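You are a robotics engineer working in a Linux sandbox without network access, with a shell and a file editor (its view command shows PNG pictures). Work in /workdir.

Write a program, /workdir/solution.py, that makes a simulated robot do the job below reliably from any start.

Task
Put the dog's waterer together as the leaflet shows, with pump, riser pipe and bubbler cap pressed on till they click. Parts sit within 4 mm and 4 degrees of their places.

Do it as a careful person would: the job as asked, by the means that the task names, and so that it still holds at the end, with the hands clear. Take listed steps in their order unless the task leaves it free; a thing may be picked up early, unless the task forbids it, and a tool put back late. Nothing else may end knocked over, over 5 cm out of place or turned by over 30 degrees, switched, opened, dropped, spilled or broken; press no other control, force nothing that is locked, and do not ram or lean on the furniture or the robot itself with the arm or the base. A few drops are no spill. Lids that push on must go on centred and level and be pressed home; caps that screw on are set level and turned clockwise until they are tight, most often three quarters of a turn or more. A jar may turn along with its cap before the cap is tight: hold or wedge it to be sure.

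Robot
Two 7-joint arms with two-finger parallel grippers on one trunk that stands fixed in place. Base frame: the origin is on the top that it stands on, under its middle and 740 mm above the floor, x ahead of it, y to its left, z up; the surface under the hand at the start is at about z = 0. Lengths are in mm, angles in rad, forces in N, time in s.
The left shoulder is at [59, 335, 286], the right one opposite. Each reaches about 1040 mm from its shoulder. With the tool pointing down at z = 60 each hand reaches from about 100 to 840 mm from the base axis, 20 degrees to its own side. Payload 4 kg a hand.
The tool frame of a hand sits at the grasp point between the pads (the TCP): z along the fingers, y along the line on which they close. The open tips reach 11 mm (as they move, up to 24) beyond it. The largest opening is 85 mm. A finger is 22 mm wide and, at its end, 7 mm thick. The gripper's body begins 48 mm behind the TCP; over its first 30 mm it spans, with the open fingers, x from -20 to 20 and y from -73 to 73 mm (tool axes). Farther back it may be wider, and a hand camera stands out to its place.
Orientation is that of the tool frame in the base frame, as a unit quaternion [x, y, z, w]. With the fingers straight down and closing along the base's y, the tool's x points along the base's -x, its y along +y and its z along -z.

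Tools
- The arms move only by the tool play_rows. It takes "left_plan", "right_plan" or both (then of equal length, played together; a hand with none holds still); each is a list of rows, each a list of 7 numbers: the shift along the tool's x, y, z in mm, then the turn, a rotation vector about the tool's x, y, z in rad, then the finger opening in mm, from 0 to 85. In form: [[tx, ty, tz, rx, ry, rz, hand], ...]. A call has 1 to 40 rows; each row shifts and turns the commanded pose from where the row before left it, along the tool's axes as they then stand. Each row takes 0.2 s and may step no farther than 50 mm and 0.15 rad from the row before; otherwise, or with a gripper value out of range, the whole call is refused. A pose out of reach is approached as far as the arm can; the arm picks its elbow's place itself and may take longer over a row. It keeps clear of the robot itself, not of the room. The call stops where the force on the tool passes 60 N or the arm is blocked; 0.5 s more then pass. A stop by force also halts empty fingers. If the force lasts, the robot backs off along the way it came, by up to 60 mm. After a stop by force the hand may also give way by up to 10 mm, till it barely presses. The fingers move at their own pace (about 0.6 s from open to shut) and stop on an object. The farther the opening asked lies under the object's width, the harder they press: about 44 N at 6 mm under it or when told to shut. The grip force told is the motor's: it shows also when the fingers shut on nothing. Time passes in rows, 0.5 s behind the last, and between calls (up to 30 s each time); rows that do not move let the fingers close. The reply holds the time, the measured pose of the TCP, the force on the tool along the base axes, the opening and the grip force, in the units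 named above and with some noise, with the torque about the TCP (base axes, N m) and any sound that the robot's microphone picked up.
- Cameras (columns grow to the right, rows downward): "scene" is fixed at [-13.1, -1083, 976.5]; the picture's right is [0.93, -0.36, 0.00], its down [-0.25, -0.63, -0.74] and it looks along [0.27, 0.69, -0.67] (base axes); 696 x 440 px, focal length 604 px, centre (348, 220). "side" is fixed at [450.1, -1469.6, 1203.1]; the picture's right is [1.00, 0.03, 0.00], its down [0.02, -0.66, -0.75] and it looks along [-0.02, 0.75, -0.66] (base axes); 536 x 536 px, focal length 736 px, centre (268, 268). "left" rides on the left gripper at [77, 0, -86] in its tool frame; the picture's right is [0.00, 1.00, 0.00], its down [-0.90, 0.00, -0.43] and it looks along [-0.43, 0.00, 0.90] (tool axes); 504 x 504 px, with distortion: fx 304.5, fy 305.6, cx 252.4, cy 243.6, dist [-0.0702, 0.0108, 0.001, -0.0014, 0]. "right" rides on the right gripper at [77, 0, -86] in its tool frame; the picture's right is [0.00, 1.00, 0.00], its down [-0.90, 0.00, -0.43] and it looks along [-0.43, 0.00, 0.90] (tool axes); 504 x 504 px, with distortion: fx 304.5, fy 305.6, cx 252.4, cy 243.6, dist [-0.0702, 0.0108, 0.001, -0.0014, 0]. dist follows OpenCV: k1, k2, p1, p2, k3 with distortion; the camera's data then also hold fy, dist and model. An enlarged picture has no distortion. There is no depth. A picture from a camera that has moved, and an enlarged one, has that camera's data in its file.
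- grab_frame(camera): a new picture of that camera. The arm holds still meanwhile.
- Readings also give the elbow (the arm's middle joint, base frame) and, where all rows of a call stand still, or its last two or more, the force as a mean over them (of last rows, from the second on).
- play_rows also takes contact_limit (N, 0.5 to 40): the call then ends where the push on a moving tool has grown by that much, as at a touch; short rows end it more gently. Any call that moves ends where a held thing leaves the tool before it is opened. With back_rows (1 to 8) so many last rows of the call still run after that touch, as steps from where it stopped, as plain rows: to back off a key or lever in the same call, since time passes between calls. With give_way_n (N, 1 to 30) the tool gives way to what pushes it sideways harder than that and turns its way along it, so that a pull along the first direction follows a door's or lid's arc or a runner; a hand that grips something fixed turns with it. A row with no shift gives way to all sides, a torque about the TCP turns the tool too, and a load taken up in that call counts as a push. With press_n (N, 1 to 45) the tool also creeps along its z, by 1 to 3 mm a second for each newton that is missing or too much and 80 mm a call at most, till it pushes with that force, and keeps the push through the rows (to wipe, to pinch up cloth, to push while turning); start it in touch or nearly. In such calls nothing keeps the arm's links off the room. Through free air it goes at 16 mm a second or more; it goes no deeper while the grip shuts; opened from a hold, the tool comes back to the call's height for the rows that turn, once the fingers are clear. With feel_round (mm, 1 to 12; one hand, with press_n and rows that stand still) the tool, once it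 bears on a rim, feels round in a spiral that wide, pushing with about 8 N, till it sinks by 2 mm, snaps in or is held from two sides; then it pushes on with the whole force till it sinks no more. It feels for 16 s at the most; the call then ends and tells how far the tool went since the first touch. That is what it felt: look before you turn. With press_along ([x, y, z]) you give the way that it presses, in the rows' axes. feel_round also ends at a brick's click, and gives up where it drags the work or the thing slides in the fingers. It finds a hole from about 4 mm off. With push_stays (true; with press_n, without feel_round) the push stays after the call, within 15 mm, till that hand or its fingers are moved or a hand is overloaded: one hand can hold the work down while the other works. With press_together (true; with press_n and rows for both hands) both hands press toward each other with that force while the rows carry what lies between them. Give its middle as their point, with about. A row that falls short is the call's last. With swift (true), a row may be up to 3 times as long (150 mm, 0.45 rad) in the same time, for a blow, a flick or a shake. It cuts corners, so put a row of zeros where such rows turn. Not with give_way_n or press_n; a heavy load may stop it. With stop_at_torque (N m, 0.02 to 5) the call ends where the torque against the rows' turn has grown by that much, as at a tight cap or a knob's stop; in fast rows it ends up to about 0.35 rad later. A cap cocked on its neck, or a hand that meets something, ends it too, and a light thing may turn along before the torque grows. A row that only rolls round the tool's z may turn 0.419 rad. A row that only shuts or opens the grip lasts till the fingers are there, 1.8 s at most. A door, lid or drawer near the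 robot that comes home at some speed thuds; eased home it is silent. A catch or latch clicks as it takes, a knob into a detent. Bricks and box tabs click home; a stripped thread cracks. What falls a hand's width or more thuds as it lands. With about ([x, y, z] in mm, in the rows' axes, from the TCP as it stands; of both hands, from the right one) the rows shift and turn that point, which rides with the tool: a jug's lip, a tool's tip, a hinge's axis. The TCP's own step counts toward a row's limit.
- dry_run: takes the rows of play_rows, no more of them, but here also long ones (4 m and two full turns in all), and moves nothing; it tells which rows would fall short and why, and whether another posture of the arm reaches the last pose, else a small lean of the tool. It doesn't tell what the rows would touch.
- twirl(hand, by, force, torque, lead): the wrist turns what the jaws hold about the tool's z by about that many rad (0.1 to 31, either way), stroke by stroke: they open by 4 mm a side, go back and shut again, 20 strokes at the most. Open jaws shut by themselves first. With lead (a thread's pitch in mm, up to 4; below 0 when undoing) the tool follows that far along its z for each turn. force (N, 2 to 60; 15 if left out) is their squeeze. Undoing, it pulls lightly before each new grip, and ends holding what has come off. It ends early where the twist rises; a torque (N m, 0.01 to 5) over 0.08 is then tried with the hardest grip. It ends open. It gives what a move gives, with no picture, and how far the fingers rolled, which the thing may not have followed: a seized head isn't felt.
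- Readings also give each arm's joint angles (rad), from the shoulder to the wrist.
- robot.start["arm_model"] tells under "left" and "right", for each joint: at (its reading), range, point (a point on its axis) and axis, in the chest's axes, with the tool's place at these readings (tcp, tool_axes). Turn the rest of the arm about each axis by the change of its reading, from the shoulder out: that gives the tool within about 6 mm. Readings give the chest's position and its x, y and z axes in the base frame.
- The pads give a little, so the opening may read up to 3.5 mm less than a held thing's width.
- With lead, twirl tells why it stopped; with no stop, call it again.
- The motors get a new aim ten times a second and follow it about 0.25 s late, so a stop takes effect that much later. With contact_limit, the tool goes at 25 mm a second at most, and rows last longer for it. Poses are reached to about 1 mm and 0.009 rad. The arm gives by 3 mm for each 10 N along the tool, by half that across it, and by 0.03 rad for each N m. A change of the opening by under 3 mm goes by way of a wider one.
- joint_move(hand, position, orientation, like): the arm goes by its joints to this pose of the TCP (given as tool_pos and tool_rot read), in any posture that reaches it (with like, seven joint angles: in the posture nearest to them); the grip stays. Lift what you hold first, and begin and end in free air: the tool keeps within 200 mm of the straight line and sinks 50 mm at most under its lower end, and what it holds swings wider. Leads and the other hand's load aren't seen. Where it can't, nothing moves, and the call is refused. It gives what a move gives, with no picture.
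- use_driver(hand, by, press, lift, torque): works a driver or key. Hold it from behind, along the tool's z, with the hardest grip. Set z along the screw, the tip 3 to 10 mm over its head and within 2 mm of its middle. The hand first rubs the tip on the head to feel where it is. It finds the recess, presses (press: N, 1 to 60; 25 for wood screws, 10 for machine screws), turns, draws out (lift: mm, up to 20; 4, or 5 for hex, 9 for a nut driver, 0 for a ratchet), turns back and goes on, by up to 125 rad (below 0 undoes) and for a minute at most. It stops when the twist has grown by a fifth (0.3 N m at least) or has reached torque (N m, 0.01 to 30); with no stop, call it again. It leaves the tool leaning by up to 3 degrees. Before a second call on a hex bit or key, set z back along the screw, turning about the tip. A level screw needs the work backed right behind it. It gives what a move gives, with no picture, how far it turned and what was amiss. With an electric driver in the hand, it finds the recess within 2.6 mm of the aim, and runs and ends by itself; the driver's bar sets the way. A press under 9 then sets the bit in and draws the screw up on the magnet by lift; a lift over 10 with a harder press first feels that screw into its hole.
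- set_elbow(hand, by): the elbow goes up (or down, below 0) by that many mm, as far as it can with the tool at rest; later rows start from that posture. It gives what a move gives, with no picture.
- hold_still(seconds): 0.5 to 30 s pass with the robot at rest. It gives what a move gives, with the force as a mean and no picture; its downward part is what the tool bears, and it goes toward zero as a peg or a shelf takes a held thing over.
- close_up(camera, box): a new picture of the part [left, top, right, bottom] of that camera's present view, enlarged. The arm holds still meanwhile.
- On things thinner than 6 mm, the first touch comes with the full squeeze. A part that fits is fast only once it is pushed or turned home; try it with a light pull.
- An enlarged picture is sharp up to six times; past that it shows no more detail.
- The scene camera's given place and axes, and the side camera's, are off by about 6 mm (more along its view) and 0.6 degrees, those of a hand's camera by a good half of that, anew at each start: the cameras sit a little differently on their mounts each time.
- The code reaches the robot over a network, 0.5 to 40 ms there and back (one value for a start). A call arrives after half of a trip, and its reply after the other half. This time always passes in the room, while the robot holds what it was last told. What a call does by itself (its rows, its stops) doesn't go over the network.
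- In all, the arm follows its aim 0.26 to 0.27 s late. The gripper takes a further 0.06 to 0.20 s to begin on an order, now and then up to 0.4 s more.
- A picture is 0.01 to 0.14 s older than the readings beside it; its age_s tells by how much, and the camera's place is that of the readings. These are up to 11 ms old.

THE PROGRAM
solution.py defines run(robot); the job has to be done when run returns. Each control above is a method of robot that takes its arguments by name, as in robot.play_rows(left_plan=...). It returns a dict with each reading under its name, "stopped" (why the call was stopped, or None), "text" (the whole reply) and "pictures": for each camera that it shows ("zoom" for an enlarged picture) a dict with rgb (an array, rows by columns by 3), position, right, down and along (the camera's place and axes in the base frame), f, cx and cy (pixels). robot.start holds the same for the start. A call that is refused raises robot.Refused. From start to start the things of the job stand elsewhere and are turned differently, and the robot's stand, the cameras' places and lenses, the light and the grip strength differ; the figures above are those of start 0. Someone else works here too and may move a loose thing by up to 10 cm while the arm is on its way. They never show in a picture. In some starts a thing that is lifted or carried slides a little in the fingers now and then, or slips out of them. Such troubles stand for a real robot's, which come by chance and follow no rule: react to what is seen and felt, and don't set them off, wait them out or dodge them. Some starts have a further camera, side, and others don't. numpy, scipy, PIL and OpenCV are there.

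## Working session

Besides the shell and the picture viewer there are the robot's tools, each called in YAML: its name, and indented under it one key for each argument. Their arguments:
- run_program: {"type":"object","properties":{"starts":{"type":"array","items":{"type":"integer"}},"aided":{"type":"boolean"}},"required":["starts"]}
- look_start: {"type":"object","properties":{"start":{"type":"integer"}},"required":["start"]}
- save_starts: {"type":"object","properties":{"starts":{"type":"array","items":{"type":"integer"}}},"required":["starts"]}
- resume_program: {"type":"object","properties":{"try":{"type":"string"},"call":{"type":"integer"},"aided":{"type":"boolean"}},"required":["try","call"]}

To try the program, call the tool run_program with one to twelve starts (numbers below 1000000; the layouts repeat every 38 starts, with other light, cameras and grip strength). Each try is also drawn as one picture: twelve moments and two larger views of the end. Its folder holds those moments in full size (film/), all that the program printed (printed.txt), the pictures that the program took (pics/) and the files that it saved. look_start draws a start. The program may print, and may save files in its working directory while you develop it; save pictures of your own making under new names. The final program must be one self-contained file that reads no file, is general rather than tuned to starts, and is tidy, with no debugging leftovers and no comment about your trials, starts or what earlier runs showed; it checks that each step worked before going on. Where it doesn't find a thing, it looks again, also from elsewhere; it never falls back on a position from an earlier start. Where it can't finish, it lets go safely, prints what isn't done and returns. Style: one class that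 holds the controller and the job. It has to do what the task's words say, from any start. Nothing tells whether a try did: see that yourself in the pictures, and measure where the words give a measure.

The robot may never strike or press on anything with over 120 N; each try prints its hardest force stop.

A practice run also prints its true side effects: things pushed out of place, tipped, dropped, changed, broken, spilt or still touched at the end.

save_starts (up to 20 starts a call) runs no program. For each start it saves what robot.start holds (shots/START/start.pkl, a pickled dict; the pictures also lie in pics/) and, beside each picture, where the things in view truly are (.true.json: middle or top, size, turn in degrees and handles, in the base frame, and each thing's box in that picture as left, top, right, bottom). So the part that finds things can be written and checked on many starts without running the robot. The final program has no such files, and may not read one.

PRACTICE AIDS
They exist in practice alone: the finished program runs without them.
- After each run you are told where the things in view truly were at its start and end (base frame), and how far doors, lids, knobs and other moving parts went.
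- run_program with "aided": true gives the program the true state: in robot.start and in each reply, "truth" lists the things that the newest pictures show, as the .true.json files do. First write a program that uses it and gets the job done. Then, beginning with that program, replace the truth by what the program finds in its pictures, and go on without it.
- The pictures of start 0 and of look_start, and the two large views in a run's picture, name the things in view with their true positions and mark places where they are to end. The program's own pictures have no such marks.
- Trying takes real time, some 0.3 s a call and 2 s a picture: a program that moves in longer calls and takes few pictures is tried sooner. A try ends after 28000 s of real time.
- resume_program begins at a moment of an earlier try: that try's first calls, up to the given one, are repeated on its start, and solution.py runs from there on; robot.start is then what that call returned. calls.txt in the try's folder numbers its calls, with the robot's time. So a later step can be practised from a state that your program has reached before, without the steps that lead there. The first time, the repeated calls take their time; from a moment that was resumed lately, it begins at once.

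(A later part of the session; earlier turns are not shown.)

```bash
cd /workdir && ls && cat build.sh && wc -l src/*.py && cat src/00_head.py src/10_arm.py src/20_move.py
```

```text
__pycache__
b_init.pkl
b_out.pkl
build.sh
bundle.py
col.pkl
dev_a.py
dev_b.py
dev_c.py
dev_collect.py
dev_d.py
dev_e.py
dev_f.py
devlog.py
ed.py
expo.pkl
fitshape.py
gapat.py
geo.py
kin.py
kin2.py
lg.sh
lib.py
mont.py
off.py
old
pics
probe1.py
probe2.py
probe3.py
probe4.py
runs
shots
solution.py
src
st1.py
start0
summ.py
summ.txt
t1.py
t10.py
t11.py
t12.py
t13.py
t14.py
t15.py
t16.py
t17.py
t18.py
t19.py
t2.py
t20.py
t21.py
t22.py
t23.py
t3.py
t4.py
t5.py
t6.py
t7.py
t8.py
t9.py
truth.py
v
v1.py
#!/bin/bash
cd /workdir; if [ "$1" = final ]; then cat src/*.py > solution.py; else (cat src/*.py devlog.py; sed "s/^INJECT=0/INJECT=${1:-0}/" dev_d.py) > solution.py; fi; python -m py_compile solution.py && echo built
   91 src/00_head.py
  205 src/10_arm.py
  137 src/20_move.py
  259 src/30_see.py
  151 src/40_find.py
  153 src/45_fallen.py
  412 src/50_handle.py
  123 src/60_job.py
 1531 total
"""Puts the dog's waterer together: pump, foam ring, riser pipe, tray, filter, dish, bubbler cap.

Every part is a body of revolution. Parts are found by colour in the hand cameras' pictures and
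measured by fitting their outlines to enlarged pictures. Lengths are in mm, angles in rad.
"""
import functools
import heapq
import itertools

import cv2
import numpy as np
from numpy.lib.stride_tricks import sliding_window_view
from scipy.optimize import least_squares
from scipy.spatial.transform import Rotation

UP = np.array([0.0, 0.0, 1.0])
SIDE = {"left": 1.0, "right": -1.0}
OTHER = {"left": "right", "right": "left"}
ORDER = ("pump", "ring", "pipe", "tray", "filter", "dish", "cap")

# profile: half section as (radius, height); rims: circles and walls: cylinders that show as edges;
# bands: where it can be gripped, as width and height of the fingertips (None: end to end), the best first;
# entry, seat: height of its foot where it meets its mate and where it rests; clicks: whether it snaps on.
PARTS = {
    "basin": dict(
        profile=[(0, 0), (95.5, 0), (95.5, 78), (94, 80), (90.3, 80), (88, 58), (79.6, 58), (79.6, 53), (88, 53),
                 (88, 7.8), (29, 7.8), (29, 13), (23, 13), (21.7, 11), (21.7, 7.8), (0, 7.8)],
        rims=[(93.9, 80), (90.3, 80), (28.95, 13), (23.05, 13)], walls=[], colour="filled", seat=0.0),
    "pump": dict(
        profile=[(0, 0), (21, 0), (21, 27), (19, 30), (4.8, 30), (4.8, 40), (3.7, 42), (0, 42)],
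        rims=[(20.95, 27), (19, 30), (4.8, 40), (3.7, 42), (20.8, 0.2)], walls=[(21, 2, 26), (4.8, 31, 39)],
        colour="dark", bands=[(42, 12), (9.6, 32), (42, None)], entry=13.0, seat=7.8, mate="basin", clicks=True),
    "ring": dict(
        profile=[(23.25, 0), (29, 0), (29, 24), (21.7, 24), (21.7, 2.2)],
        rims=[(28.95, 24), (21.7, 24), (28.9, 0), (23.25, 0), (21.7, 2.2)], walls=[(29, 1, 23)],
        colour="yellow", bands=[(58, 6)], entry=50.0, seat=13.0, mate="pump", clicks=False),
    "pipe": dict(
        profile=[(4.6, 0), (12, 0), (12, 13), (7, 13), (7, 73.5), (5.8, 76), (4.6, 76)],
        rims=[(11.9, 0), (4.8, 0), (12, 13), (4.6, 76), (6.1, 76)], walls=[(12, 1, 12), (7, 15, 73)],
        colour="pale", bands=[(14, 42), (14, 54), (14, 15), (76, None)], entry=50.0, seat=38.2, mate="pump", clicks=True),
    "tray": dict(
        profile=[(8.7, 0), (87, 0), (87, 10), (84.5, 10), (84.5, 3), (14, 3), (14, 17.5), (12.5, 20), (8.7, 20)],
        rims=[(87.2, 10), (84.4, 10), (8.7, 20), (12.5, 20)], walls=[],
        colour="pale", bands=[(28, 5.5)], entry=114.2, seat=58.3, mate="pipe", clicks=False),
    "filter": dict(
        profile=[(14.7, 0), (78, 0), (78, 8), (20, 8), (20, 18), (14.7, 18)],
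        rims=[(78, 8.3), (74, 8.5), (20, 18), (14.7, 18)], walls=[],
        colour="carbon", bands=[(40, 9.5)], entry=80.0, seat=60.9, mate="tray", clicks=False),
    "dish": dict(
        profile=[(8.7, 0), (96, 0), (96, 12), (94, 12), (93, 4), (16, 6), (16, 24), (8.7, 24)],
        rims=[(96, 12.4), (94, 12), (16, 24), (8.7, 24)], walls=[],
        colour="grey", bands=[(32, 9)], entry=114.2, seat=74.1, mate="pipe", clicks=False),
    "cap": dict(
        profile=[(0, 12), (7.2, 12), (7.2, 0), (14, 0), (14, 13), (23, 13), (23, 20.5), (4, 25.8), (0, 25.8)],
        rims=[(23, 20.5), (23, 13.4), (4, 25.8), (14, 0), (7.2, 0)], walls=[(14, 1, 12), (23, 14, 20)],
        colour="green", bands=[(46, 6)], entry=114.2, seat=102.2, mate="pipe", clicks=True),
}
for _part in PARTS.values():
    _part["radius"], _part["height"] = np.max(_part["profile"], axis=0)
DISCS = ("tray", "filter", "dish")

LEAFLET = (420.0, 193.0, 265.0)     # width, depth and height of the leaning sheet
WRIST = 309.5                       # from the grasp point back to the wrist's centre
HEADINGS = np.radians(np.arange(0, 360, 10))
PARKS = {"left": np.array([330.0, 300.0, 300.0]), "right": np.array([350.0, -400.0, 290.0])}
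LOOKOUTS = [("left", 370, 225, -90), ("right", 370, -220, -90), ("right", 380, -340, 90), ("right", 340, -500, 90),
            ("left", 400, 320, -90), ("right", 270, -560, 0), ("left", 350, 150, 90), ("right", 330, -130, 10),
            ("right", 420, -400, -140), ("left", 380, 310, 20)]     # hand, x, y and the camera's heading in degrees
CELL, MAP_CORNER, MAP_SIZE = 2.0, np.array([-240.0, -1000.0]), (920, 630)   # maps of the table
FOUND, FAINT = 0.62, 0.45           # share of an outline that has to lie on edges: in plain view, and in poor view


class Assembler:
    """Controller for both arms, and the job."""

    def __init__(self, robot):
        self.robot = robot
        self.state = robot.start
        self.arms = {hand: self.read_arm(hand) for hand in SIDE}
        self.opening = {hand: 85.0 for hand in SIDE}
        self.mount = {hand: np.zeros(6) for hand in SIDE}
        self.offset = {hand: np.zeros(3) for hand in SIDE}
        self.lens = {hand: self.view_of(robot.start["pictures"][hand], hand) for hand in SIDE}
        self.place = {}
        self.leaflet = None
        self.walls = np.array([640.0, 430.0])
        self.done = []
        self.held = None
        self.sounds = []
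        self.sections = {}

    # ------------------------------------------------------------------ arm geometry

    def read_arm(self, hand):
        """The arm's joint axes and tool pose in the base frame."""
        model = self.robot.start["arm_model"][hand]
        chest = np.array(self.robot.start["chest position"])
        axes = np.array(model["axis"])
        return dict(at=np.array(model["at"]), range=np.array(model["range"]),
                    points=np.array(model["point"]) + chest, tcp=np.array(model["tcp"]) + chest,
                    axes=axes / np.linalg.norm(axes, axis=1, keepdims=True),
                    tool=Rotation.from_matrix(np.array(model["tool_axes"]).T).as_matrix())

    @staticmethod
    def turn(vector):
        return cv2.Rodrigues(np.asarray(vector, float))[0]

    @staticmethod
    def turn_of(matrix):
        return Rotation.from_matrix(matrix).as_rotvec()

    @staticmethod
    def wrap(angle):
        return (angle + np.pi) % (2 * np.pi) - np.pi

    def attitude(self, heading, lean=0.0):
        """Tool pointing down, camera towards heading; a positive lean tips the wrist that way too."""
        return self.turn(UP * heading) @ self.turn([0, lean, 0]) @ np.diag([1.0, -1.0, -1.0])

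    @staticmethod
    def heading_of(axes):
        return np.arctan2(axes[0, 1], -axes[1, 1])

    def shoulder(self, hand):
        points = self.arms[hand]["points"]
        return np.array([points[0, 0], points[0, 1], points[1, 2]])

    def bearing(self, hand, point):
        away = point[:2] - self.shoulder(hand)[:2]
        return np.arctan2(away[1], away[0])

    def forward(self, hand, joints):
        """Tool position and axes, and the joints' points and axes."""
        arm = self.arms[hand]
        axes, shift, points, lines = np.eye(3), np.zeros(3), [], []
        for point, axis, angle in zip(arm["points"], arm["axes"], joints - arm["at"]):
            points.append(axes @ point + shift)
            lines.append(axes @ axis)
            step = self.turn(axis * angle)
            shift = shift + axes @ (point - step @ point)
            axes = axes @ step
        return axes @ arm["tcp"] + shift, axes @ arm["tool"], np.array(points), np.array(lines)

    def posture(self, hand, position, axes):
        """Joint angles that reach the pose with the elbow on top, or None."""
        arm = self.arms[hand]
        swing = arm["axes"][0, 2] * self.bearing(hand, position - WRIST * axes[:, 2])
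        joints = np.array([swing, 0.3, 0.0, 1.8, 0.0, 1.0, 0.0])
        _, tool, _, lines = self.forward(hand, joints)
        joints[6] = np.arctan2(np.cross(tool[:, 1], axes[:, 1]) @ lines[6], tool[:, 1] @ axes[:, 1])
        for _ in range(25):
            tcp, tool, points, lines = self.forward(hand, joints)
            error = np.r_[position - tcp, 300 * self.turn_of(axes @ tool.T)]
            if np.linalg.norm(error) < 0.5:
                room = np.minimum(joints - arm["range"][:, 0], arm["range"][:, 1] - joints)
                return joints if (room > [0.1, 0.1, 0.1, 0.015, 0.1, 0.05, 0.3]).all() else None
            jacobian = np.c_[np.cross(lines, tcp - points), 300 * lines].T
            jacobian[:, 2] = 0
            step = jacobian.T @ np.linalg.solve(jacobian @ jacobian.T + 100 * np.eye(6), error)
            joints += np.clip(step, -0.4, 0.4)
        return None

    def within_reach(self, hand, position, axes):
        """Whether a pose suits the arm's length and roll, and keeps away from where the other arm is parked."""
        wrist = position - WRIST * axes[:, 2]
        other = np.linspace(self.shoulder(OTHER[hand]), PARKS[OTHER[hand]], 6)
        return (250 < np.linalg.norm(wrist - self.shoulder(hand)) < 715
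                and abs(self.roll_of(hand, position, axes)) < 2.6
                and np.linalg.norm((other[:, None] - [position, wrist])[..., :2], axis=2).min() > 180)

    @staticmethod
    def tip_reach(opening):
        """How far the fingertips stand out beyond the grasp point."""
        return float(np.interp(opening, [0, 14, 28, 42, 58, 72, 85], [24.2, 24.2, 23.7, 22.3, 19.2, 15.4, 11]))

    def hand_balls(self, opening):
        """The hand as balls (x, y, z, radius) in the tool frame."""
        tip, half = self.tip_reach(opening), opening / 2
        balls = [(0, 0, -72, 24), (0, 0, -105, 40), (0, 0, -150, 42), (0, 0, -200, 40), (0, 0, -255, 48),
                 (0, 0, -WRIST, 62), (82, 0, -96, 21), (55, 0, -105, 15), (-40, 0, -100, 22)]
        for side in (-1, 1):
            balls += [(x, side * (half + 4), tip - z, 6) for x in (-5.5, 5.5) for z in (6, 18, 30)]
            balls += [(0, side * (half + 13), tip - 50, 18), (0, side * 54, -62, 19), (0, side * 54, -85, 17),
                      (0, side * 26, -66, 21), (57, side * 25, -145, 24)]
        return np.array(balls, float)

    def load_balls(self):
        """The hand and the outermost points of the part that it holds, as balls in the tool frame."""
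        hull = self.hull(self.held["name"], self.held["pose"])
        return np.r_[self.hand_balls(self.held["width"]), np.c_[hull, np.zeros(len(hull))]]

    # ------------------------------------------------------------------ room

    def gaps_to(self, name, pose, points):
        """How far points are from the body of a part; below zero inside it."""
        if name not in self.sections:
            section = np.zeros((640, 560), np.uint8)
            profile = np.array([(r or -3, z + 40) for r, z in PARTS[name]["profile"]])
            cv2.fillPoly(section, [np.round((profile * 4 - 0.5) * 16).astype(np.int32)], 1, shift=4)
            outside, inside = (cv2.distanceTransform(mask, cv2.DIST_L2, 5) for mask in (1 - section, section))
            self.sections[name] = (outside - inside) / 4
        offsets = points - pose[0]
        height = offsets @ pose[1]
        radius = np.sqrt(np.maximum(np.einsum("...i,...i", offsets, offsets) - height ** 2, 0))
        cells = (4 * height + 160).astype(int).clip(0, 639), (4 * radius).astype(int).clip(0, 559)
        return self.sections[name][cells] + np.hypot((radius - 140).clip(0), (np.abs(height - 40) - 80).clip(0))

    def clearance(self, centres, radii, ignore=()):
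        """The least gap between some balls and all that stands around. Fingertips may come down to the table."""
        x, y, z = centres.T
        low, high = centres.min(axis=0), centres.max(axis=0)
        far, left = self.walls
        gaps = [np.where(radii > 6, z, np.inf)]
        for name, pose in self.place.items():
            middle = self.middle(name, pose)
            edge = middle + PARTS[name]["radius"] + 10
            far, left = max(far, edge[0]), max(left, edge[1])
            if name not in ignore and ((low < middle + 180) & (high > middle - 180)).all():
                gaps.append(self.gaps_to(name, pose, centres))
        for px, py, radius, top in [(*self.shoulder(hand)[:2], 50, 345) for hand in SIDE] + [(-10, 0, 85, 110)]:
            gaps.append(np.hypot((np.hypot(x - px, y - py) - radius).clip(0), (z - top).clip(0)))
        if self.leaflet is not None:
            width, depth, height = LEAFLET
            back, across, _ = ((centres - [*self.leaflet[:2], 0]) @ self.turn(UP * self.leaflet[2])).T
            front = (z * depth - back * height) / np.hypot(depth, height)
            gaps.append(np.max([front, -back, np.abs(across) - width / 2, z - height], axis=0) - 9)
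            far = max(far, self.leaflet[0] + depth + 25)
        shelf = np.maximum(np.maximum(far - 170 - x, 655 - z), y + 150)
        gaps += [far - x, left - y, shelf]
        return float((np.min(gaps, axis=0) - radii).min())

    def pose_clearance(self, poses, balls, ignore=()):
        centres = np.concatenate([position + balls[:, :3] @ axes.T for position, axes in poses])
        return self.clearance(centres, np.tile(balls[:, 3], len(poses)), ignore)

    def swing_clearance(self, hand, begin, end):
        """The hand's least gap while the joints go evenly from one posture to another."""
        poses = [self.forward(hand, begin + share * (end - begin))[:2] for share in np.linspace(0, 1, 25)]
        if self.held and self.held["hand"] == hand:
            return self.pose_clearance(poses, self.load_balls(), [self.held["name"]])
        return self.pose_clearance(poses, self.hand_balls(self.opening[hand]))

    def roll_of(self, hand, position, axes):
        """The camera's heading, counted from the arm's own direction."""
        return self.wrap(self.heading_of(axes) - self.bearing(hand, position - WRIST * axes[:, 2]))

    @staticmethod
    def lean_of(axes, axis=UP):
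        """The angle between the tool and the way down an axis."""
        return float(np.arccos(np.clip(-axes[:, 2] @ axis, -1, 1)))

    @staticmethod
    def way_out(axes):
        """The most upward direction that keeps a part midway between the fingers."""
        way = UP - axes[2, 1] * axes[:, 1]
        return way / np.linalg.norm(way)

    def best_way(self, position, axes, balls, ignore, slanted):
        """The least gap on the better way up from a pose, and its direction; if slanted, it may follow the tool."""
        ways = [(0, self.way_out(axes))] + [(3, -axes[:, 2])] * bool(slanted and -0.97 < axes[2, 2] < -0.7)
        gaps = [self.pose_clearance([(position + length * way, axes) for length in (0, 8, 18, 30, 45, 60, 80, 100)],
                                    balls, ignore) for _, way in ways]
        best = int(np.argmax([min(gap, 8) - penalty * (gaps[0] > 0) for gap, (penalty, _) in zip(gaps, ways)]))
        return gaps[best], ways[best][1]

    def choose_pose(self, hands, attitudes, position_for, balls, ignore, roll=None, slanted=False):
        """The reachable pose with the most room and the least cost, or None.

        attitudes are pairs of cost and axes, and position_for(axes) gives the grasp point or None.
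        The result holds cost, hand, position, axes and the direction in which the pose is free to be left.
        """
        wanted = {hand: 1.6 * SIDE[hand] if roll is None else roll for hand in hands}
        queue = []
        for cost, axes in attitudes:
            position = position_for(axes)
            for rank, hand in enumerate(hands):
                if position is not None and self.within_reach(hand, position, axes):
                    total = cost + 2 * abs(self.roll_of(hand, position, axes) - wanted[hand]) + 40 * rank
                    heapq.heappush(queue, (total, len(queue), hand, position, axes, None))
        while queue:
            cost, number, hand, position, axes, way = heapq.heappop(queue)
            if way is None:
                gap, way = self.best_way(position, axes, balls, ignore, slanted)
                if gap > 0:
                    cost += 0.5 * max(0, 25 - gap) + 6 * max(0, 7 - gap)
                    heapq.heappush(queue, (cost, number, hand, position, axes, way))
            elif (low := self.posture(hand, position, axes)) is not None:
                high = self.posture(hand, position + 100 * way, axes)
                if high is not None and np.abs(high - low).max() < 0.9:
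                    return cost, hand, position, axes, way
        return None

    @staticmethod
    def hands_for(point):
        return ["left", "right"] if point[1] > 0 else ["right", "left"]

    # ------------------------------------------------------------------ motion

    def pose(self, hand):
        return (np.array(self.state[hand + "_tool_pos"]) - self.offset[hand],
                Rotation.from_quat(self.state[hand + "_tool_rot"]).as_matrix())

    def joints(self, hand):
        return np.array(self.state[hand + "_joint angles"], float)

    def command(self, control, **arguments):
        """Calls one of the robot's moving controls; returns why it stopped, or None."""
        try:
            self.state = getattr(self.robot, control)(**arguments)
        except self.robot.Refused as refusal:
            raise RuntimeError(f"{control} was refused: {refusal}") from None
        self.sounds += [sound.strip() for sound in (self.state.get("heard") or "").split(",") if sound.strip()]
        return self.state["stopped"]

    def play(self, hand, rows, **options):
        """Plays rows of six numbers at the present opening; returns why it stopped, or None."""
        rows = [[*map(float, row), float(self.opening[hand])] for row in rows]
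        for first in range(0, len(rows), 40):
            if self.command("play_rows", **{hand + "_plan": rows[first:first + 40]}, **options):
                return self.state["stopped"]
        return None

    def rows_through(self, hand, poses):
        rows, (position, axes) = [], self.pose(hand)
        for next_position, next_axes in poses:
            rows.append(np.r_[(next_position - position) @ axes, self.turn_of(axes.T @ next_axes)])
            position, axes = next_position, next_axes
        return rows

    def line(self, begin, end, step):
        """Poses from begin (left out) to end, at most step apart."""
        shift, turn = end[0] - begin[0], self.turn_of(begin[1].T @ end[1])
        count = int(max(np.linalg.norm(shift) / step, np.linalg.norm(turn) / 0.12)) + 1
        return [(begin[0] + share * shift, begin[1] @ self.turn(share * turn))
                for share in np.arange(1, count + 1) / count]

    def glide(self, hand, position, axes=None, step=30.0, rest=0, **options):
        """Moves the tool in a straight line; returns why it stopped, or None."""
        begin = self.pose(hand)
        poses = self.line(begin, (position, begin[1] if axes is None else axes), step)
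        return self.play(hand, self.rows_through(hand, poses) + [np.zeros(6)] * rest, **options)

    def go(self, hand, position, axes=None, step=30.0, **options):
        """A straight move on which nothing should be met."""
        stopped = self.glide(hand, position, axes, step, **options)
        if stopped:
            raise RuntimeError(f"the {hand} hand was stopped: {stopped}")

    def settle(self, hand, position, axes):
        """Corrects what the joints' friction leaves of the way to a pose."""
        for _ in range(4):
            now, now_axes = self.pose(hand)
            error, twist = position - now, self.turn_of(now_axes.T @ axes)
            if np.hypot(*error[:2]) < 0.6 and abs(error[2]) < 1.0 and np.linalg.norm(twist) < 0.01:
                break
            self.go(hand, now + 0.6 * error, now_axes @ self.turn(0.6 * twist))

    def nudge(self, hand, shift):
        """Shifts the commanded pose a little; gives the force on the tool afterwards."""
        self.play(hand, [np.r_[shift @ self.pose(hand)[1], 0, 0, 0]] + [np.zeros(6)] * 4)
        return np.array(self.state.get(hand + "_mean force", self.state[hand + "_wrist_force"]))

    def set_fingers(self, hand, opening):
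        self.opening[hand] = opening
        self.play(hand, [np.zeros(6)] * 2)

    def route(self, hand, position, axes):
        """The least gap on the best way through free air to a pose, and the postures to pass on it."""
        goal = self.posture(hand, position, axes)
        if goal is None:
            raise RuntimeError(f"the {hand} hand cannot reach {np.round(position)}")
        begin, goal = tuple(self.joints(hand)), tuple(goal)

        @functools.cache
        def gap_on(first, second):
            return self.swing_clearance(hand, np.array(first), np.array(second))

        enough = min(20, gap_on(begin, begin) - 3, gap_on(goal, goal) - 3)
        if gap_on(begin, goal) >= enough:
            return max(gap_on(begin, goal), 0), []
        vias = []
        for share, (upper, bend) in itertools.product((0.5, 0.15, 0.85), ((0.05, 1.85), (-0.15, 2.05), (0.3, 1.6))):
            swing, *_, roll = np.array(begin) * (1 - share) + np.array(goal) * share
            vias.append((swing, upper, 0.0, bend, 0.0, np.pi - upper - bend, roll))
        first, last = (self.posture(hand, point + 90 * UP, attitude)
                       for point, attitude in (self.pose(hand), (position, axes)))
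        ways = []
        for stops in itertools.product((None, first), (None, *vias), (None, last)):
            stops = [tuple(stop) for stop in stops if stop is not None]
            ways.append((min(enough, *map(gap_on, [begin, *stops], [*stops, goal])), stops))
        gap, stops = max(ways, key=lambda way: way[0] - len(way[1]))
        return gap - min(enough, 0), [np.array(stop) for stop in stops]

    def swing(self, hand, position, axes):
        """Takes the hand through free air to a pose, with the elbow on top."""
        gap, vias = self.route(hand, position, axes)
        if gap < -6:
            raise RuntimeError(f"the {hand} hand has no free way to {np.round(position)}")
        stops = [(position, axes, self.posture(hand, position, axes))]
        stops += [(*self.forward(hand, via)[:2], via) for via in reversed(vias)]
        refusals = 0
        while stops:
            position, axes, like = stops[-1]
            try:
                stopped = self.command("joint_move", hand=hand, position=(position + self.offset[hand]).tolist(),
                                       orientation=Rotation.from_matrix(axes).as_quat().tolist(), like=like.tolist())
            except RuntimeError:
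                refusals += 1
                if refusals > 3:
                    raise
                halfway = (self.joints(hand) + like) / 2
                stops.append((*self.forward(hand, halfway)[:2], halfway))
                continue
            if stopped:
                raise RuntimeError(f"the {hand} arm was stopped: {stopped}")
            stops.pop()

    def rise(self, hand, height):
        """Takes the hand straight up to a height, slowly at first."""
        begin = position, axes = self.pose(hand)
        if position[2] < height - 2:
            slow = (position + UP * min(14, height - position[2]), axes)
            poses = self.line(begin, slow, 5) + self.line(slow, (np.r_[position[:2], height], axes), 22)
            stopped = self.play(hand, self.rows_through(hand, poses))
            if stopped:
                raise RuntimeError(f"the {hand} hand was stopped: {stopped}")

    def park(self, hand):
        """Takes a hand out of the other one's way."""
        if np.linalg.norm(self.pose(hand)[0] - PARKS[hand]) > 30:
            self.rise(hand, 160)
            self.swing(hand, PARKS[hand], self.attitude(SIDE[hand] * np.pi / 2))
```

```bash
cd /workdir && cat src/30_see.py src/40_find.py
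```

```text
    # ------------------------------------------------------------------ pictures

    def view_of(self, picture, hand=None):
        """A picture with its camera's data and, for a hand's camera, the state of that hand."""
        view = dict(rgb=np.asarray(picture["rgb"]), hand=hand, eye=np.array(picture["position"], float),
                    axes=np.array([picture[key] for key in ("right", "down", "along")], float).T,
                    focal=np.array([picture["f"], picture.get("fy", picture["f"])], float),
                    centre=np.array([picture["cx"], picture["cy"]]) - 0.5, dist=picture.get("dist"))
        if hand:
            view.update(eye=view["eye"] - self.offset[hand], tool=self.pose(hand), opening=self.state[hand + "_opening"])
        return view

    def view_from(self, hand, position, axes):
        """The data that a hand's camera would have with the tool at this pose."""
        view = self.lens[hand]
        change = axes @ view["tool"][1].T
        return dict(view, eye=position + change @ (view["eye"] - view["tool"][0]), axes=change @ view["axes"],
                    tool=(position, axes), opening=self.opening[hand])

    def look(self, hand, point=None, radius=None):
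        """A picture from a hand's camera; with a point, enlarged to what lies round it."""
        self.play(hand, [np.zeros(6)])
        if point is None:
            return self.view_of(self.robot.grab_frame(camera=hand)["pictures"][hand], hand)
        view = self.view_from(hand, *self.pose(hand))
        size = np.array(view["rgb"].shape[1::-1])
        half = int(np.clip(1.15 * radius * self.scale(view, point), size.min() / 12, size.min() / 2))
        corner = np.clip(self.project(view, point).astype(int) - half, 0, size - 2 * half)
        box = [*corner.tolist(), *(corner + 2 * half).tolist()]
        return self.view_of(self.robot.close_up(camera=hand, box=box)["pictures"]["zoom"], hand)

    def camera(self, view, mount=None):
        """The camera's place and axes, corrected for how it sits on its mount."""
        if not view["hand"]:
            return view["eye"], view["axes"]
        mount = self.mount[view["hand"]] if mount is None else mount
        return view["eye"] + view["axes"] @ mount[:3], view["axes"] @ self.turn(mount[3:])

    def project(self, view, points, mount=None):
        eye, axes = self.camera(view, mount)
        local = (points - eye) @ axes
        depth = np.maximum(local[..., 2], 1e-3)
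        x, y = np.clip(local[..., 0] / depth, -3, 3), np.clip(local[..., 1] / depth, -3, 3)
        x = np.where(local[..., 2] > 1, x, 3)
        if view["dist"] is not None:
            k1, k2, p1, p2, k3 = view["dist"]
            r2 = x * x + y * y
            gain = 1 + r2 * (k1 + r2 * (k2 + r2 * k3))
            x, y = (x * gain + 2 * p1 * x * y + p2 * (r2 + 2 * x * x),
                    y * gain + 2 * p2 * x * y + p1 * (r2 + 2 * y * y))
        return np.stack([x, y], axis=-1) * view["focal"] + view["centre"]

    def scale(self, view, point):
        """Pixels to the millimetre at a point."""
        eye, axes = self.camera(view)
        return view["focal"][0] / max((point - eye) @ axes[:, 2], 20.0)

    def in_sight(self, view, points, margin=1.0):
        """Which points lie within the picture and not behind the hand's own fingers."""
        pixels = self.project(view, points)
        seen = ((pixels > 4) & (pixels < np.array(view["rgb"].shape[1::-1]) - 5)).all(axis=-1)
        if not view["hand"]:
            return seen
        position, axes = view["tool"]
        tip, half = self.tip_reach(view["opening"]), view["opening"] / 2
        eye = (self.camera(view)[0] - position) @ axes
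        rays = (points - position) @ axes - eye
        rays[np.abs(rays) < 1e-9] = 1e-9
        boxes = [((-20, -75, -120), (20, 75, -46))]
        for side in (-1, 1):
            boxes += [((-11, side * half, tip - 40), (11, side * (half + 8), tip)),
                      ((-14, side * (half + 6), tip - 40), (14, side * (half + 15), tip - 12)),
                      ((-20, side * min(half, 22), -48), (20, side * 73, tip - 36))]
        for box in boxes:
            first = (np.min(box, axis=0) - margin - eye) / rays
            second = (np.max(box, axis=0) + margin - eye) / rays
            enter, leave = np.minimum(first, second).max(axis=-1), np.maximum(first, second).min(axis=-1)
            seen &= ~((enter < leave) & (enter < 1) & (leave > 0))
        return seen

    # ------------------------------------------------------------------ fitting outlines

    @staticmethod
    def circle(radius, height, angles):
        return np.c_[radius * np.cos(angles), radius * np.sin(angles), np.full(len(angles), float(height))]

    @staticmethod
    def frame_of(axis):
        """Axes of a frame whose z is the given one."""
        first = np.cross([0.0, 1.0, 0.0] if abs(axis[1]) < 0.9 else [1.0, 0.0, 0.0], axis)
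        first /= np.linalg.norm(first)
        return np.c_[first, np.cross(axis, first), axis]

    def hidden_by(self, name, pose, points, eye):
        """Which points the body of a part hides from the eye."""
        rays = (eye - points) / np.linalg.norm(eye - points, axis=1, keepdims=True)
        offsets = self.middle(name, pose) - points
        size = np.hypot(PARTS[name]["radius"], PARTS[name]["height"] / 2)
        hidden = np.linalg.norm(np.cross(offsets, rays), axis=1) < size
        steps = np.r_[np.arange(0.8, 12, 0.8), np.arange(12, np.linalg.norm(offsets, axis=1).max(initial=0) + size, 2.0)]
        path = points[hidden, None] + rays[hidden, None] * steps[:100, None]
        hidden[hidden] = (self.gaps_to(name, pose, path) < -0.3).any(axis=1)
        return hidden

    def outline(self, name, pose, view, among=(), stride=1):
        """Points on a part's visible edges, and the edges' normals in the picture."""
        frame, eye = self.frame_of(pose[1]), self.camera(view)[0]
        points, along = [], []
        for radius, height in PARTS[name]["rims"]:
            angles = np.linspace(0, 2 * np.pi, int(np.clip(5 * radius, 30, 140)), endpoint=False)
            points.append(self.circle(radius, height, angles))
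            along.append(self.circle(1, 0, angles + np.pi / 2))
        x, y, _ = (eye - pose[0]) @ frame
        for radius, low, high in PARTS[name]["walls"]:
            if np.hypot(x, y) > 1.2 * radius:
                angles = np.arctan2(y, x) + np.array([-1, 1]) * np.arccos(radius / np.hypot(x, y))
                for height in np.arange(low, high, 2.0):
                    points.append(self.circle(radius, height, angles))
                    along.append([UP, UP])
        points, along = (np.concatenate(values)[::stride] @ frame.T for values in (points, along))
        points += pose[0]
        keep = self.in_sight(view, points)
        for body, body_pose in ((name, pose), *among):
            keep &= ~self.hidden_by(body, body_pose, points, eye)
        points, along = points[keep], along[keep]
        tangents = self.project(view, points + 0.1 * along) - self.project(view, points)
        return points, tangents[:, ::-1] * [1, -1] / (np.linalg.norm(tangents, axis=1, keepdims=True) + 1e-9)

    @staticmethod
    def tones(view, blur):
        """The picture, smoothed, with its dark tones spread out."""
        if blur not in view:
            view[blur] = cv2.GaussianBlur(16 * np.sqrt(view["rgb"].astype(np.float32) + 4), (0, 0), blur)
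        return view[blur]

    def find_edges(self, view, pixels, normals, reach):
        """The strongest edge within reach pixels along each normal, and a weight for it."""
        steps = np.arange(-reach - 1.5, reach + 1.6, 0.5)
        grid = (pixels[:, None] + normals[:, None] * steps[:, None]).astype(np.float32)
        tones = cv2.remap(self.tones(view, 1.0), grid[..., 0], grid[..., 1], cv2.INTER_LINEAR,
                          borderMode=cv2.BORDER_REPLICATE)
        slope = np.linalg.norm(tones[:, 4:] - tones[:, :-4], axis=2)
        before, middle, after = slope[:, :-2], slope[:, 1:-1], slope[:, 2:]
        peaks = np.where((middle >= before) & (middle > after), middle, 0)
        best = (np.arange(len(pixels)), (np.sqrt(peaks) * (1 - 0.5 * (steps[3:-3] / reach) ** 2)).argmax(axis=1))
        bend = np.minimum(before[best] - 2 * middle[best] + after[best], -1e-6)
        offset = steps[3:-3][best[1]] + np.clip(0.25 * (before[best] - after[best]) / bend, -0.25, 0.25)
        return pixels + normals * offset[:, None], np.clip((peaks[best] - 2.5) / 6, 0, 1)

    def edge_layers(self, view, blur):
        """For each of 16 directions of an edge's normal, a picture of how plain such an edge is, from 0 to 1."""
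        gx, gy = (blur * cv2.Scharr(self.tones(view, blur), -1, *order, scale=1 / 16) for order in ((1, 0), (0, 1)))
        xx, xy, yy = (np.einsum("ijk,ijk->ij", *pair) for pair in ((gx, gx), (gx, gy), (gy, gy)))
        across = np.sqrt(np.abs([(xx + yy) / 2 + (xx - yy) / 2 * cos + xy * sin
                                 for cos, sin, _ in self.circle(1, 0, np.arange(16) * np.pi / 8).astype(np.float32)]))
        strength = np.maximum(across - 1.5 * np.roll(across, 8, axis=0), 0)
        return strength / (strength + 20)

    @staticmethod
    def layer_of(normals):
        return np.round(np.arctan2(normals[:, 1], normals[:, 0]) * 16 / np.pi).astype(int) % 16

    def best_change(self, outlines, move, spread):
        """Tries a grid of changes of pose and gives the one that lays the outlines best on edges."""
        free, sights = np.flatnonzero(spread), []
        for view, points, normals in outlines:
            points, normals = points[::1 + len(points) // 260], normals[::1 + len(points) // 260]
            pixels = self.project(view, points)
            slopes = 100 * (np.array([self.project(view, move(points, 0.01 * spread * np.eye(6)[k])) for k in free]) - pixels)
            sights.append((view, pixels, normals, slopes, self.scale(view, points.mean(axis=0))))
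        travel = np.max([np.abs((slopes * normals).sum(axis=2)).mean(axis=1) / scale
                         for _, _, normals, slopes, scale in sights], axis=0)
        step = max(1 / sights[0][-1], travel.max() / 35)
        while np.prod(2 * (travel // step) + 1) > 9000:
            step *= 1.1
        grid = np.array(list(itertools.product(*(np.arange(-n, n + 1) / max(n, 1) for n in travel // step))))
        score = 0
        for view, pixels, normals, slopes, scale in sights:
            layers = self.edge_layers(view, round(1.1 * max(step * scale, 1), 1))
            columns, rows = ((pixels[:, k] + 0.5 + grid @ slopes[..., k]).astype(int).clip(0, layers.shape[2 - k] - 1)
                             for k in (0, 1))
            score = score + layers[self.layer_of(normals), rows, columns].mean(axis=1)
        change = np.zeros(6)
        change[free] = grid[(score * (1 - 0.03 * (grid ** 2).sum(axis=1))).argmax()] * spread[free]
        return change

    def fit(self, name, views, pose, spread, axes=None, pivot=None, among=()):
        """Lays a part's outline on pictures of it; gives its pose and the share of the outline found.

        spread tells how far the part may be from pose: along the three axes, and about them at pivot.
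        """
        spread, axes = np.array(spread, float), np.eye(3) if axes is None else axes
        pivot = pose[0] if pivot is None else pivot
        free = np.flatnonzero(spread)

        def move(points, change):
            return pivot + (points - pivot) @ self.turn(axes @ change[3:]).T + axes @ change[:3]

        def moved(change):
            return move(pose[0], change), self.turn(axes @ change[3:]) @ pose[1]

        outlines = [(view, *self.outline(name, pose, view, among)) for view in views]
        if min(len(points) for _, points, _ in outlines) < 20:
            return pose, 0.0
        change = self.best_change(outlines, move, spread)
        for reach in (1.5, 1.0, 0.6, 0.5, 0.4):
            slopes, misses, weights, limits = [], [], [], []
            for view in views:
                points, normals = self.outline(name, moved(change), view, among)
                if not len(points):
                    continue
                pixels, scale = self.project(view, points), self.scale(view, points.mean(axis=0))
                found, weight = self.find_edges(view, pixels, normals, max(2.5, round(reach * scale)))
                rest = pivot + (points - pivot - axes @ change[:3]) @ self.turn(axes @ change[3:])
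                nudged = [self.project(view, move(rest, change + 0.01 * spread * np.eye(6)[k])) for k in free]
                slopes.append(100 * ((np.array(nudged) - pixels) * normals).sum(axis=2).T / scale)
                misses.append(((found - pixels) * normals).sum(axis=1) / scale)
                weights.append(weight)
                limits.append(np.full(len(points), max(0.3, 0.9 / scale)))
            if not slopes:
                return pose, 0.0
            slope, miss, weight, limit = map(np.concatenate, (slopes, misses, weights, limits))
            step = np.zeros(len(free))
            for _ in range(6):
                trust = weight / (limit ** 2 * (1 + ((miss - slope @ step) / (1.5 * reach * limit)) ** 2))
                step = np.linalg.solve(slope.T @ (slope * trust[:, None]) + 10 * np.eye(len(free)),
                                       slope.T @ (trust * miss) - 10 * change[free] / spread[free])
            change[free] += step * spread[free]
        return moved(change), float(np.mean((np.abs(miss - slope @ step) < limit) & (weight > 0.15)))

    def solve_mount(self, hand, views):
        """Finds how a hand's camera sits from pictures of the basin; gives the share of its outline found."""
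        foot, sightings = self.place["basin"][0], []
        self.mount[hand] = np.zeros(6)
        for view in views:
            pose, _ = self.fit("basin", [view], (foot, UP), (14, 14, 8, 0, 0, 0))
            sightings.append(self.fit("basin", [view], pose, (2, 2, 3, 0.02, 0.02, 0))[0])
        units = np.array([4, 4, 4, 0.007, 0.007, 0.007, 10, 10])
        guess = np.zeros(8)
        for reach in (0.8, 0.8, 0.6):
            edges = []
            for view, pose in zip(views, sightings):
                points, normals = self.outline("basin", pose, view)
                scale = self.scale(view, pose[0] + 40 * UP)
                found, weight = self.find_edges(view, self.project(view, points), normals, max(2.5, reach * scale))
                edges.append((view, (points - pose[0]) @ self.frame_of(pose[1]), found, normals, weight, scale))

            def misses(values):
                mount, middle = (values * units)[:6], foot + np.r_[(values * units)[6:], 0]
                return np.concatenate([((self.project(view, middle + local, mount) - found) * normals).sum(axis=1)
                                       * weight / scale for view, local, found, normals, weight, scale in edges]
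                                      + [0.3 * values])

            guess = least_squares(misses, least_squares(misses, guess).x, loss="cauchy", f_scale=0.15).x
            self.mount[hand] = (guess * units)[:6]
            sightings = [(foot + np.r_[(guess * units)[6:], 0], UP)] * len(views)
        self.place["basin"] = sightings[0]
        return min(self.fit("basin", [view], sightings[0], (0.01, 0.01, 0, 0, 0, 0))[1] for view in views)


    # ------------------------------------------------------------------ finding things

    def colour_map(self, view):
        """A picture laid out on the table's plane: how well each cell shows each colour, and which cells count."""
        rows, columns = np.mgrid[:MAP_SIZE[0], :MAP_SIZE[1]]
        cells = np.dstack([MAP_CORNER[0] + CELL * columns, MAP_CORNER[1] + CELL * rows, 0 * rows])
        pixels = self.project(view, cells).astype(np.float32)
        seen = np.kron(self.in_sight(view, cells[1::2, 1::2], 4.0), np.ones((2, 2), bool))
        rgb = cv2.remap(view["rgb"].astype(np.float32), pixels[..., 0], pixels[..., 1], cv2.INTER_LINEAR)
        red, green, blue = np.moveaxis(np.log(6 + rgb), 2, 0)
        warm, yellow = red - green, green - blue
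        wood = seen & (np.abs(warm - 0.17) < 0.16) & (np.abs(yellow - 0.33) < 0.16)
        wood &= (np.abs(cells[..., 0] - 350) < 300) & (np.abs(cells[..., 1] + 90) < 520)
        warm, yellow, light = (tone - (np.median(tone[wood]) if wood.sum() > 300 else usual)
                               for tone, usual in ((warm, 0.16), (yellow, 0.31), (green, 4.95)))

        def ramp(value, none, full):
            return ((value - none) / (full - none)).clip(0, 1)

        cold = -0.47 * warm - 0.88 * yellow
        grey = ramp(cold, 0.1, 0.18) * ramp(warm, -0.38, -0.28)
        teal = ramp(warm, -0.33, -0.45) * ramp(np.abs(yellow + 0.27), 0.14, 0.08)
        dark = grey * ramp(light, -0.25, -0.5)
        eye = self.camera(view)[0]
        for hand in SIDE:
            column = self.circle(52, 0, HEADINGS) + self.shoulder(hand) * [1, 1, 0]
            seen &= ~self.shade(eye, [np.r_[column, column + 330 * UP]])
        sheet = dict(view=view, rgb=rgb, hand=None, eye=eye, axes=np.diag([1.0, 1.0, -1.0]), dist=None,
                     focal=np.full(2, eye[2] / CELL), centre=(eye[:2] - MAP_CORNER) / CELL, seen=seen,
                     wood=ramp(np.hypot(warm, yellow), 0.2, 0.11), grey=grey, dark=dark,
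                     pale=grey * ramp(light, -0.6, -0.25), carbon=np.maximum(dark, teal),
                     blue=ramp(warm, -0.25, -0.35) * ramp(yellow, -0.29, -0.37),
                     yellow=ramp(yellow, 0.2, 0.4) * ramp(warm, -0.35, -0.2),
                     green=ramp(warm, -0.3, -0.45) * ramp(yellow, -0.17, -0.05))
        sheet["filled"] = np.max([sheet[PARTS[name]["colour"]] for name in self.done] + [sheet["blue"]], axis=0)
        return sheet

    @staticmethod
    def cell_of(eye, points):
        """Where on the map (column, row) points appear from the eye."""
        stretch = eye[2] / np.maximum(eye[2] - points[..., 2:], 0.08 * eye[2])
        return (eye[:2] + (points[..., :2] - eye[:2]) * stretch - MAP_CORNER) / CELL

    def shade(self, eye, bodies):
        """The cells that convex bodies, each given by its corners, hide from the eye."""
        mask = np.zeros(MAP_SIZE, np.uint8)
        for corners in bodies:
            cv2.fillConvexPoly(mask, cv2.convexHull(np.round(8 * self.cell_of(eye, corners)).astype(np.int32)), 1, shift=3)
        return mask > 0

    def silhouette(self, eye, name, pose):
        angles, frame = np.linspace(0, 2 * np.pi, 21), self.frame_of(pose[1])
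        rings = [pose[0] + self.circle(max(radius - CELL / 2, 0), height, angles) @ frame.T
                 for radius, height in PARTS[name]["profile"]]
        pairs = list(zip(rings, rings[1:] + rings[:1]))
        if name == "ring":
            return self.shade(eye, [np.r_[a[k:k + 2], b[k:k + 2]] for a, b in pairs for k in range(20)])
        return self.shade(eye, [np.r_[a, b] for a, b in pairs])

    def find_leaflet(self, maps):
        """Finds the leaflet by its front edge and takes it off the maps; tells whether it was there."""
        width, depth, height = LEAFLET
        across = np.r_[np.linspace(-1, 1, 13) * (width / 2 - 8), [-width / 2 + 8, width / 2 - 8] * 2]
        paper = np.c_[np.full(17, 7.0), across, np.full(17, 7 * height / depth)]
        table = np.r_[np.c_[np.full(13, -9.0), across[:13], np.zeros(13)],
                      [(-2, side * (width / 2 + out), 0) for side in (-1, 1) for out in (8, 12, 22)]]
        signs = np.r_[-np.ones(len(paper)), np.ones(len(table))]
        best = np.array([510.0, 0.0, 0.0])
        for spans, counts in (((180, 380, 0.45), (31, 65, 19)), ((16, 24, 0.06), (13, 17, 9))):
            grid = best + np.array(list(itertools.product(*map(np.linspace, np.negative(spans), spans, counts))))
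            back, side, up = np.r_[paper, table].T
            cos, sin = np.cos(grid[:, 2:]), np.sin(grid[:, 2:])
            points = np.dstack([grid[:, :1] + cos * back - sin * side, grid[:, 1:2] + sin * back + cos * side, up + 0 * cos])
            total = count = 0
            for sheet in maps:
                spots = self.cell_of(sheet["eye"], points).round().astype(int).clip(0, np.array(MAP_SIZE[::-1]) - 1)
                cells = spots[..., 1], spots[..., 0]
                total = total + (2 * cv2.blur(sheet["wood"], (5, 5))[cells] - 1) * signs * sheet["seen"][cells]
                count = count + sheet["seen"][cells]
            votes = total / np.maximum(count, 1)
            score = np.minimum(votes[:, signs < 0].mean(axis=1), votes[:, signs > 0].mean(axis=1)) + votes.mean(axis=1)
            best = grid[score.argmax()]
        if score.max() > 0.9:
            self.leaflet = best
        return score.max() > 0.9

    def without_leaflet(self, sheet):
        width, depth, height = LEAFLET
        corners = np.array([(back, side * (width / 2 + 4), up) for side in (-1, 1)
                            for back, up in ((-4, 0), (depth, 0), (depth, height))])
        corners = corners @ self.turn(UP * self.leaflet[2]).T + [*self.leaflet[:2], 0]
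        return dict(sheet, seen=sheet["seen"] & ~self.shade(sheet["eye"], [corners]))

    def match(self, sheet, name, pose, reach):
        """Shifts a part's silhouette to where it best covers its colour; gives score, share in sight and pose."""
        inside = self.silhouette(sheet["eye"], name, pose)
        x, y, width, height = cv2.boundingRect(inside.astype(np.uint8))
        border, reach = 5, int(reach / CELL)
        margin = border + reach
        if not width or min(x, y) < margin or x + width + margin > MAP_SIZE[1] or y + height + margin > MAP_SIZE[0]:
            return 0.0, 0.0, pose
        inside = inside[y - border:y + height + border, x - border:x + width + border].astype(np.float32)
        round_it = cv2.dilate(inside, cv2.getStructuringElement(cv2.MORPH_ELLIPSE, (2 * border + 1,) * 2)) - inside
        window = np.s_[y - margin:y + height + margin, x - margin:x + width + margin]
        seen = sheet["seen"][window].astype(np.float32)
        colour = seen * sheet[PARTS[name]["colour"]][window].astype(np.float32)
        (hits, area), (spill, rim) = ([cv2.matchTemplate(layer, mask, cv2.TM_CCORR) / mask.sum() for layer in (colour, seen)]
                                      for mask in (inside, round_it))
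        score = (hits / np.maximum(area, 0.55) - spill / np.maximum(rim, 0.3)) * (0.8 + 0.2 * area)
        row, column = np.unravel_index(score.argmax(), score.shape)
        shrink = 1 - self.middle(name, pose)[2] / sheet["eye"][2]
        shift = CELL * shrink * np.array([column - reach, row - reach, 0])
        return float(score[row, column]), float(area[reach, reach]), (pose[0] + shift, pose[1])

    def spots_of(self, sheet, name, height):
        """Places at some height where a patch of a part's colour and size shows."""
        colour = (sheet[PARTS[name]["colour"]] * sheet["seen"]).astype(np.float32)
        size = PARTS[name]["radius"] / CELL
        near, far = (cv2.blur(cv2.blur(colour, (int(k * size),) * 2), (int(k * size),) * 2) for k in (1.1, 2.8))
        patch, spots = near - far, []
        for _ in range(5):
            _, strength, _, (column, row) = cv2.minMaxLoc(patch)
            if strength < 0.08:
                break
            cv2.circle(patch, (column, row), int(1.5 * size + 8), 0, -1)
            cell = MAP_CORNER + CELL * np.array([column, row])
            spots.append(cell + (sheet["eye"][:2] - cell) * height / sheet["eye"][2])
        return [np.r_[spot, height] for spot in spots if -90 < spot[0] < 800 and -790 < spot[1] < 620]

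    def find(self, name, maps, known, doubt=3.0):
        """Looks for a part on the maps, clear of the known ones; gives its pose or None."""
        radius, guesses = PARTS[name]["radius"], []
        for sheet in maps:
            for spot in self.spots_of(sheet, name, PARTS[name]["height"] / 2):
                pose = self.match(sheet, name, (spot * [1, 1, 0], UP), 16 + 0.4 * radius)[2]
                score, _, pose = self.match(sheet, name, pose, 8)
                free = all(np.hypot(*(pose[0] - self.place[other][0])[:2]) > radius + PARTS[other]["radius"] - 8
                           for other in known)
                if score > 0.35 and free:
                    guesses.append((score, pose, sheet))
        results = []
        for score, pose, sheet in sorted(guesses, key=lambda guess: -guess[0])[:6]:
            scores, shares = np.array([self.match(other, name, pose, 5 * doubt)[:2] for other in maps]).T
            pose, share = self.fit(name, [sheet["view"]], pose, (4, 4, doubt, 0, 0, 0))
            slide = (sheet["eye"] - pose[0]) * pose[0][2] / (sheet["eye"][2] - pose[0][2])
            agreed = scores @ shares ** 2 / (shares @ shares + 1e-6)
            if share > 0.45:
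                results.append((score + agreed + share, (pose[0] - slide, pose[1])))
        rating, pose = max(results, key=lambda result: result[0], default=(0, None))
        return pose if rating > 1.55 else None
```

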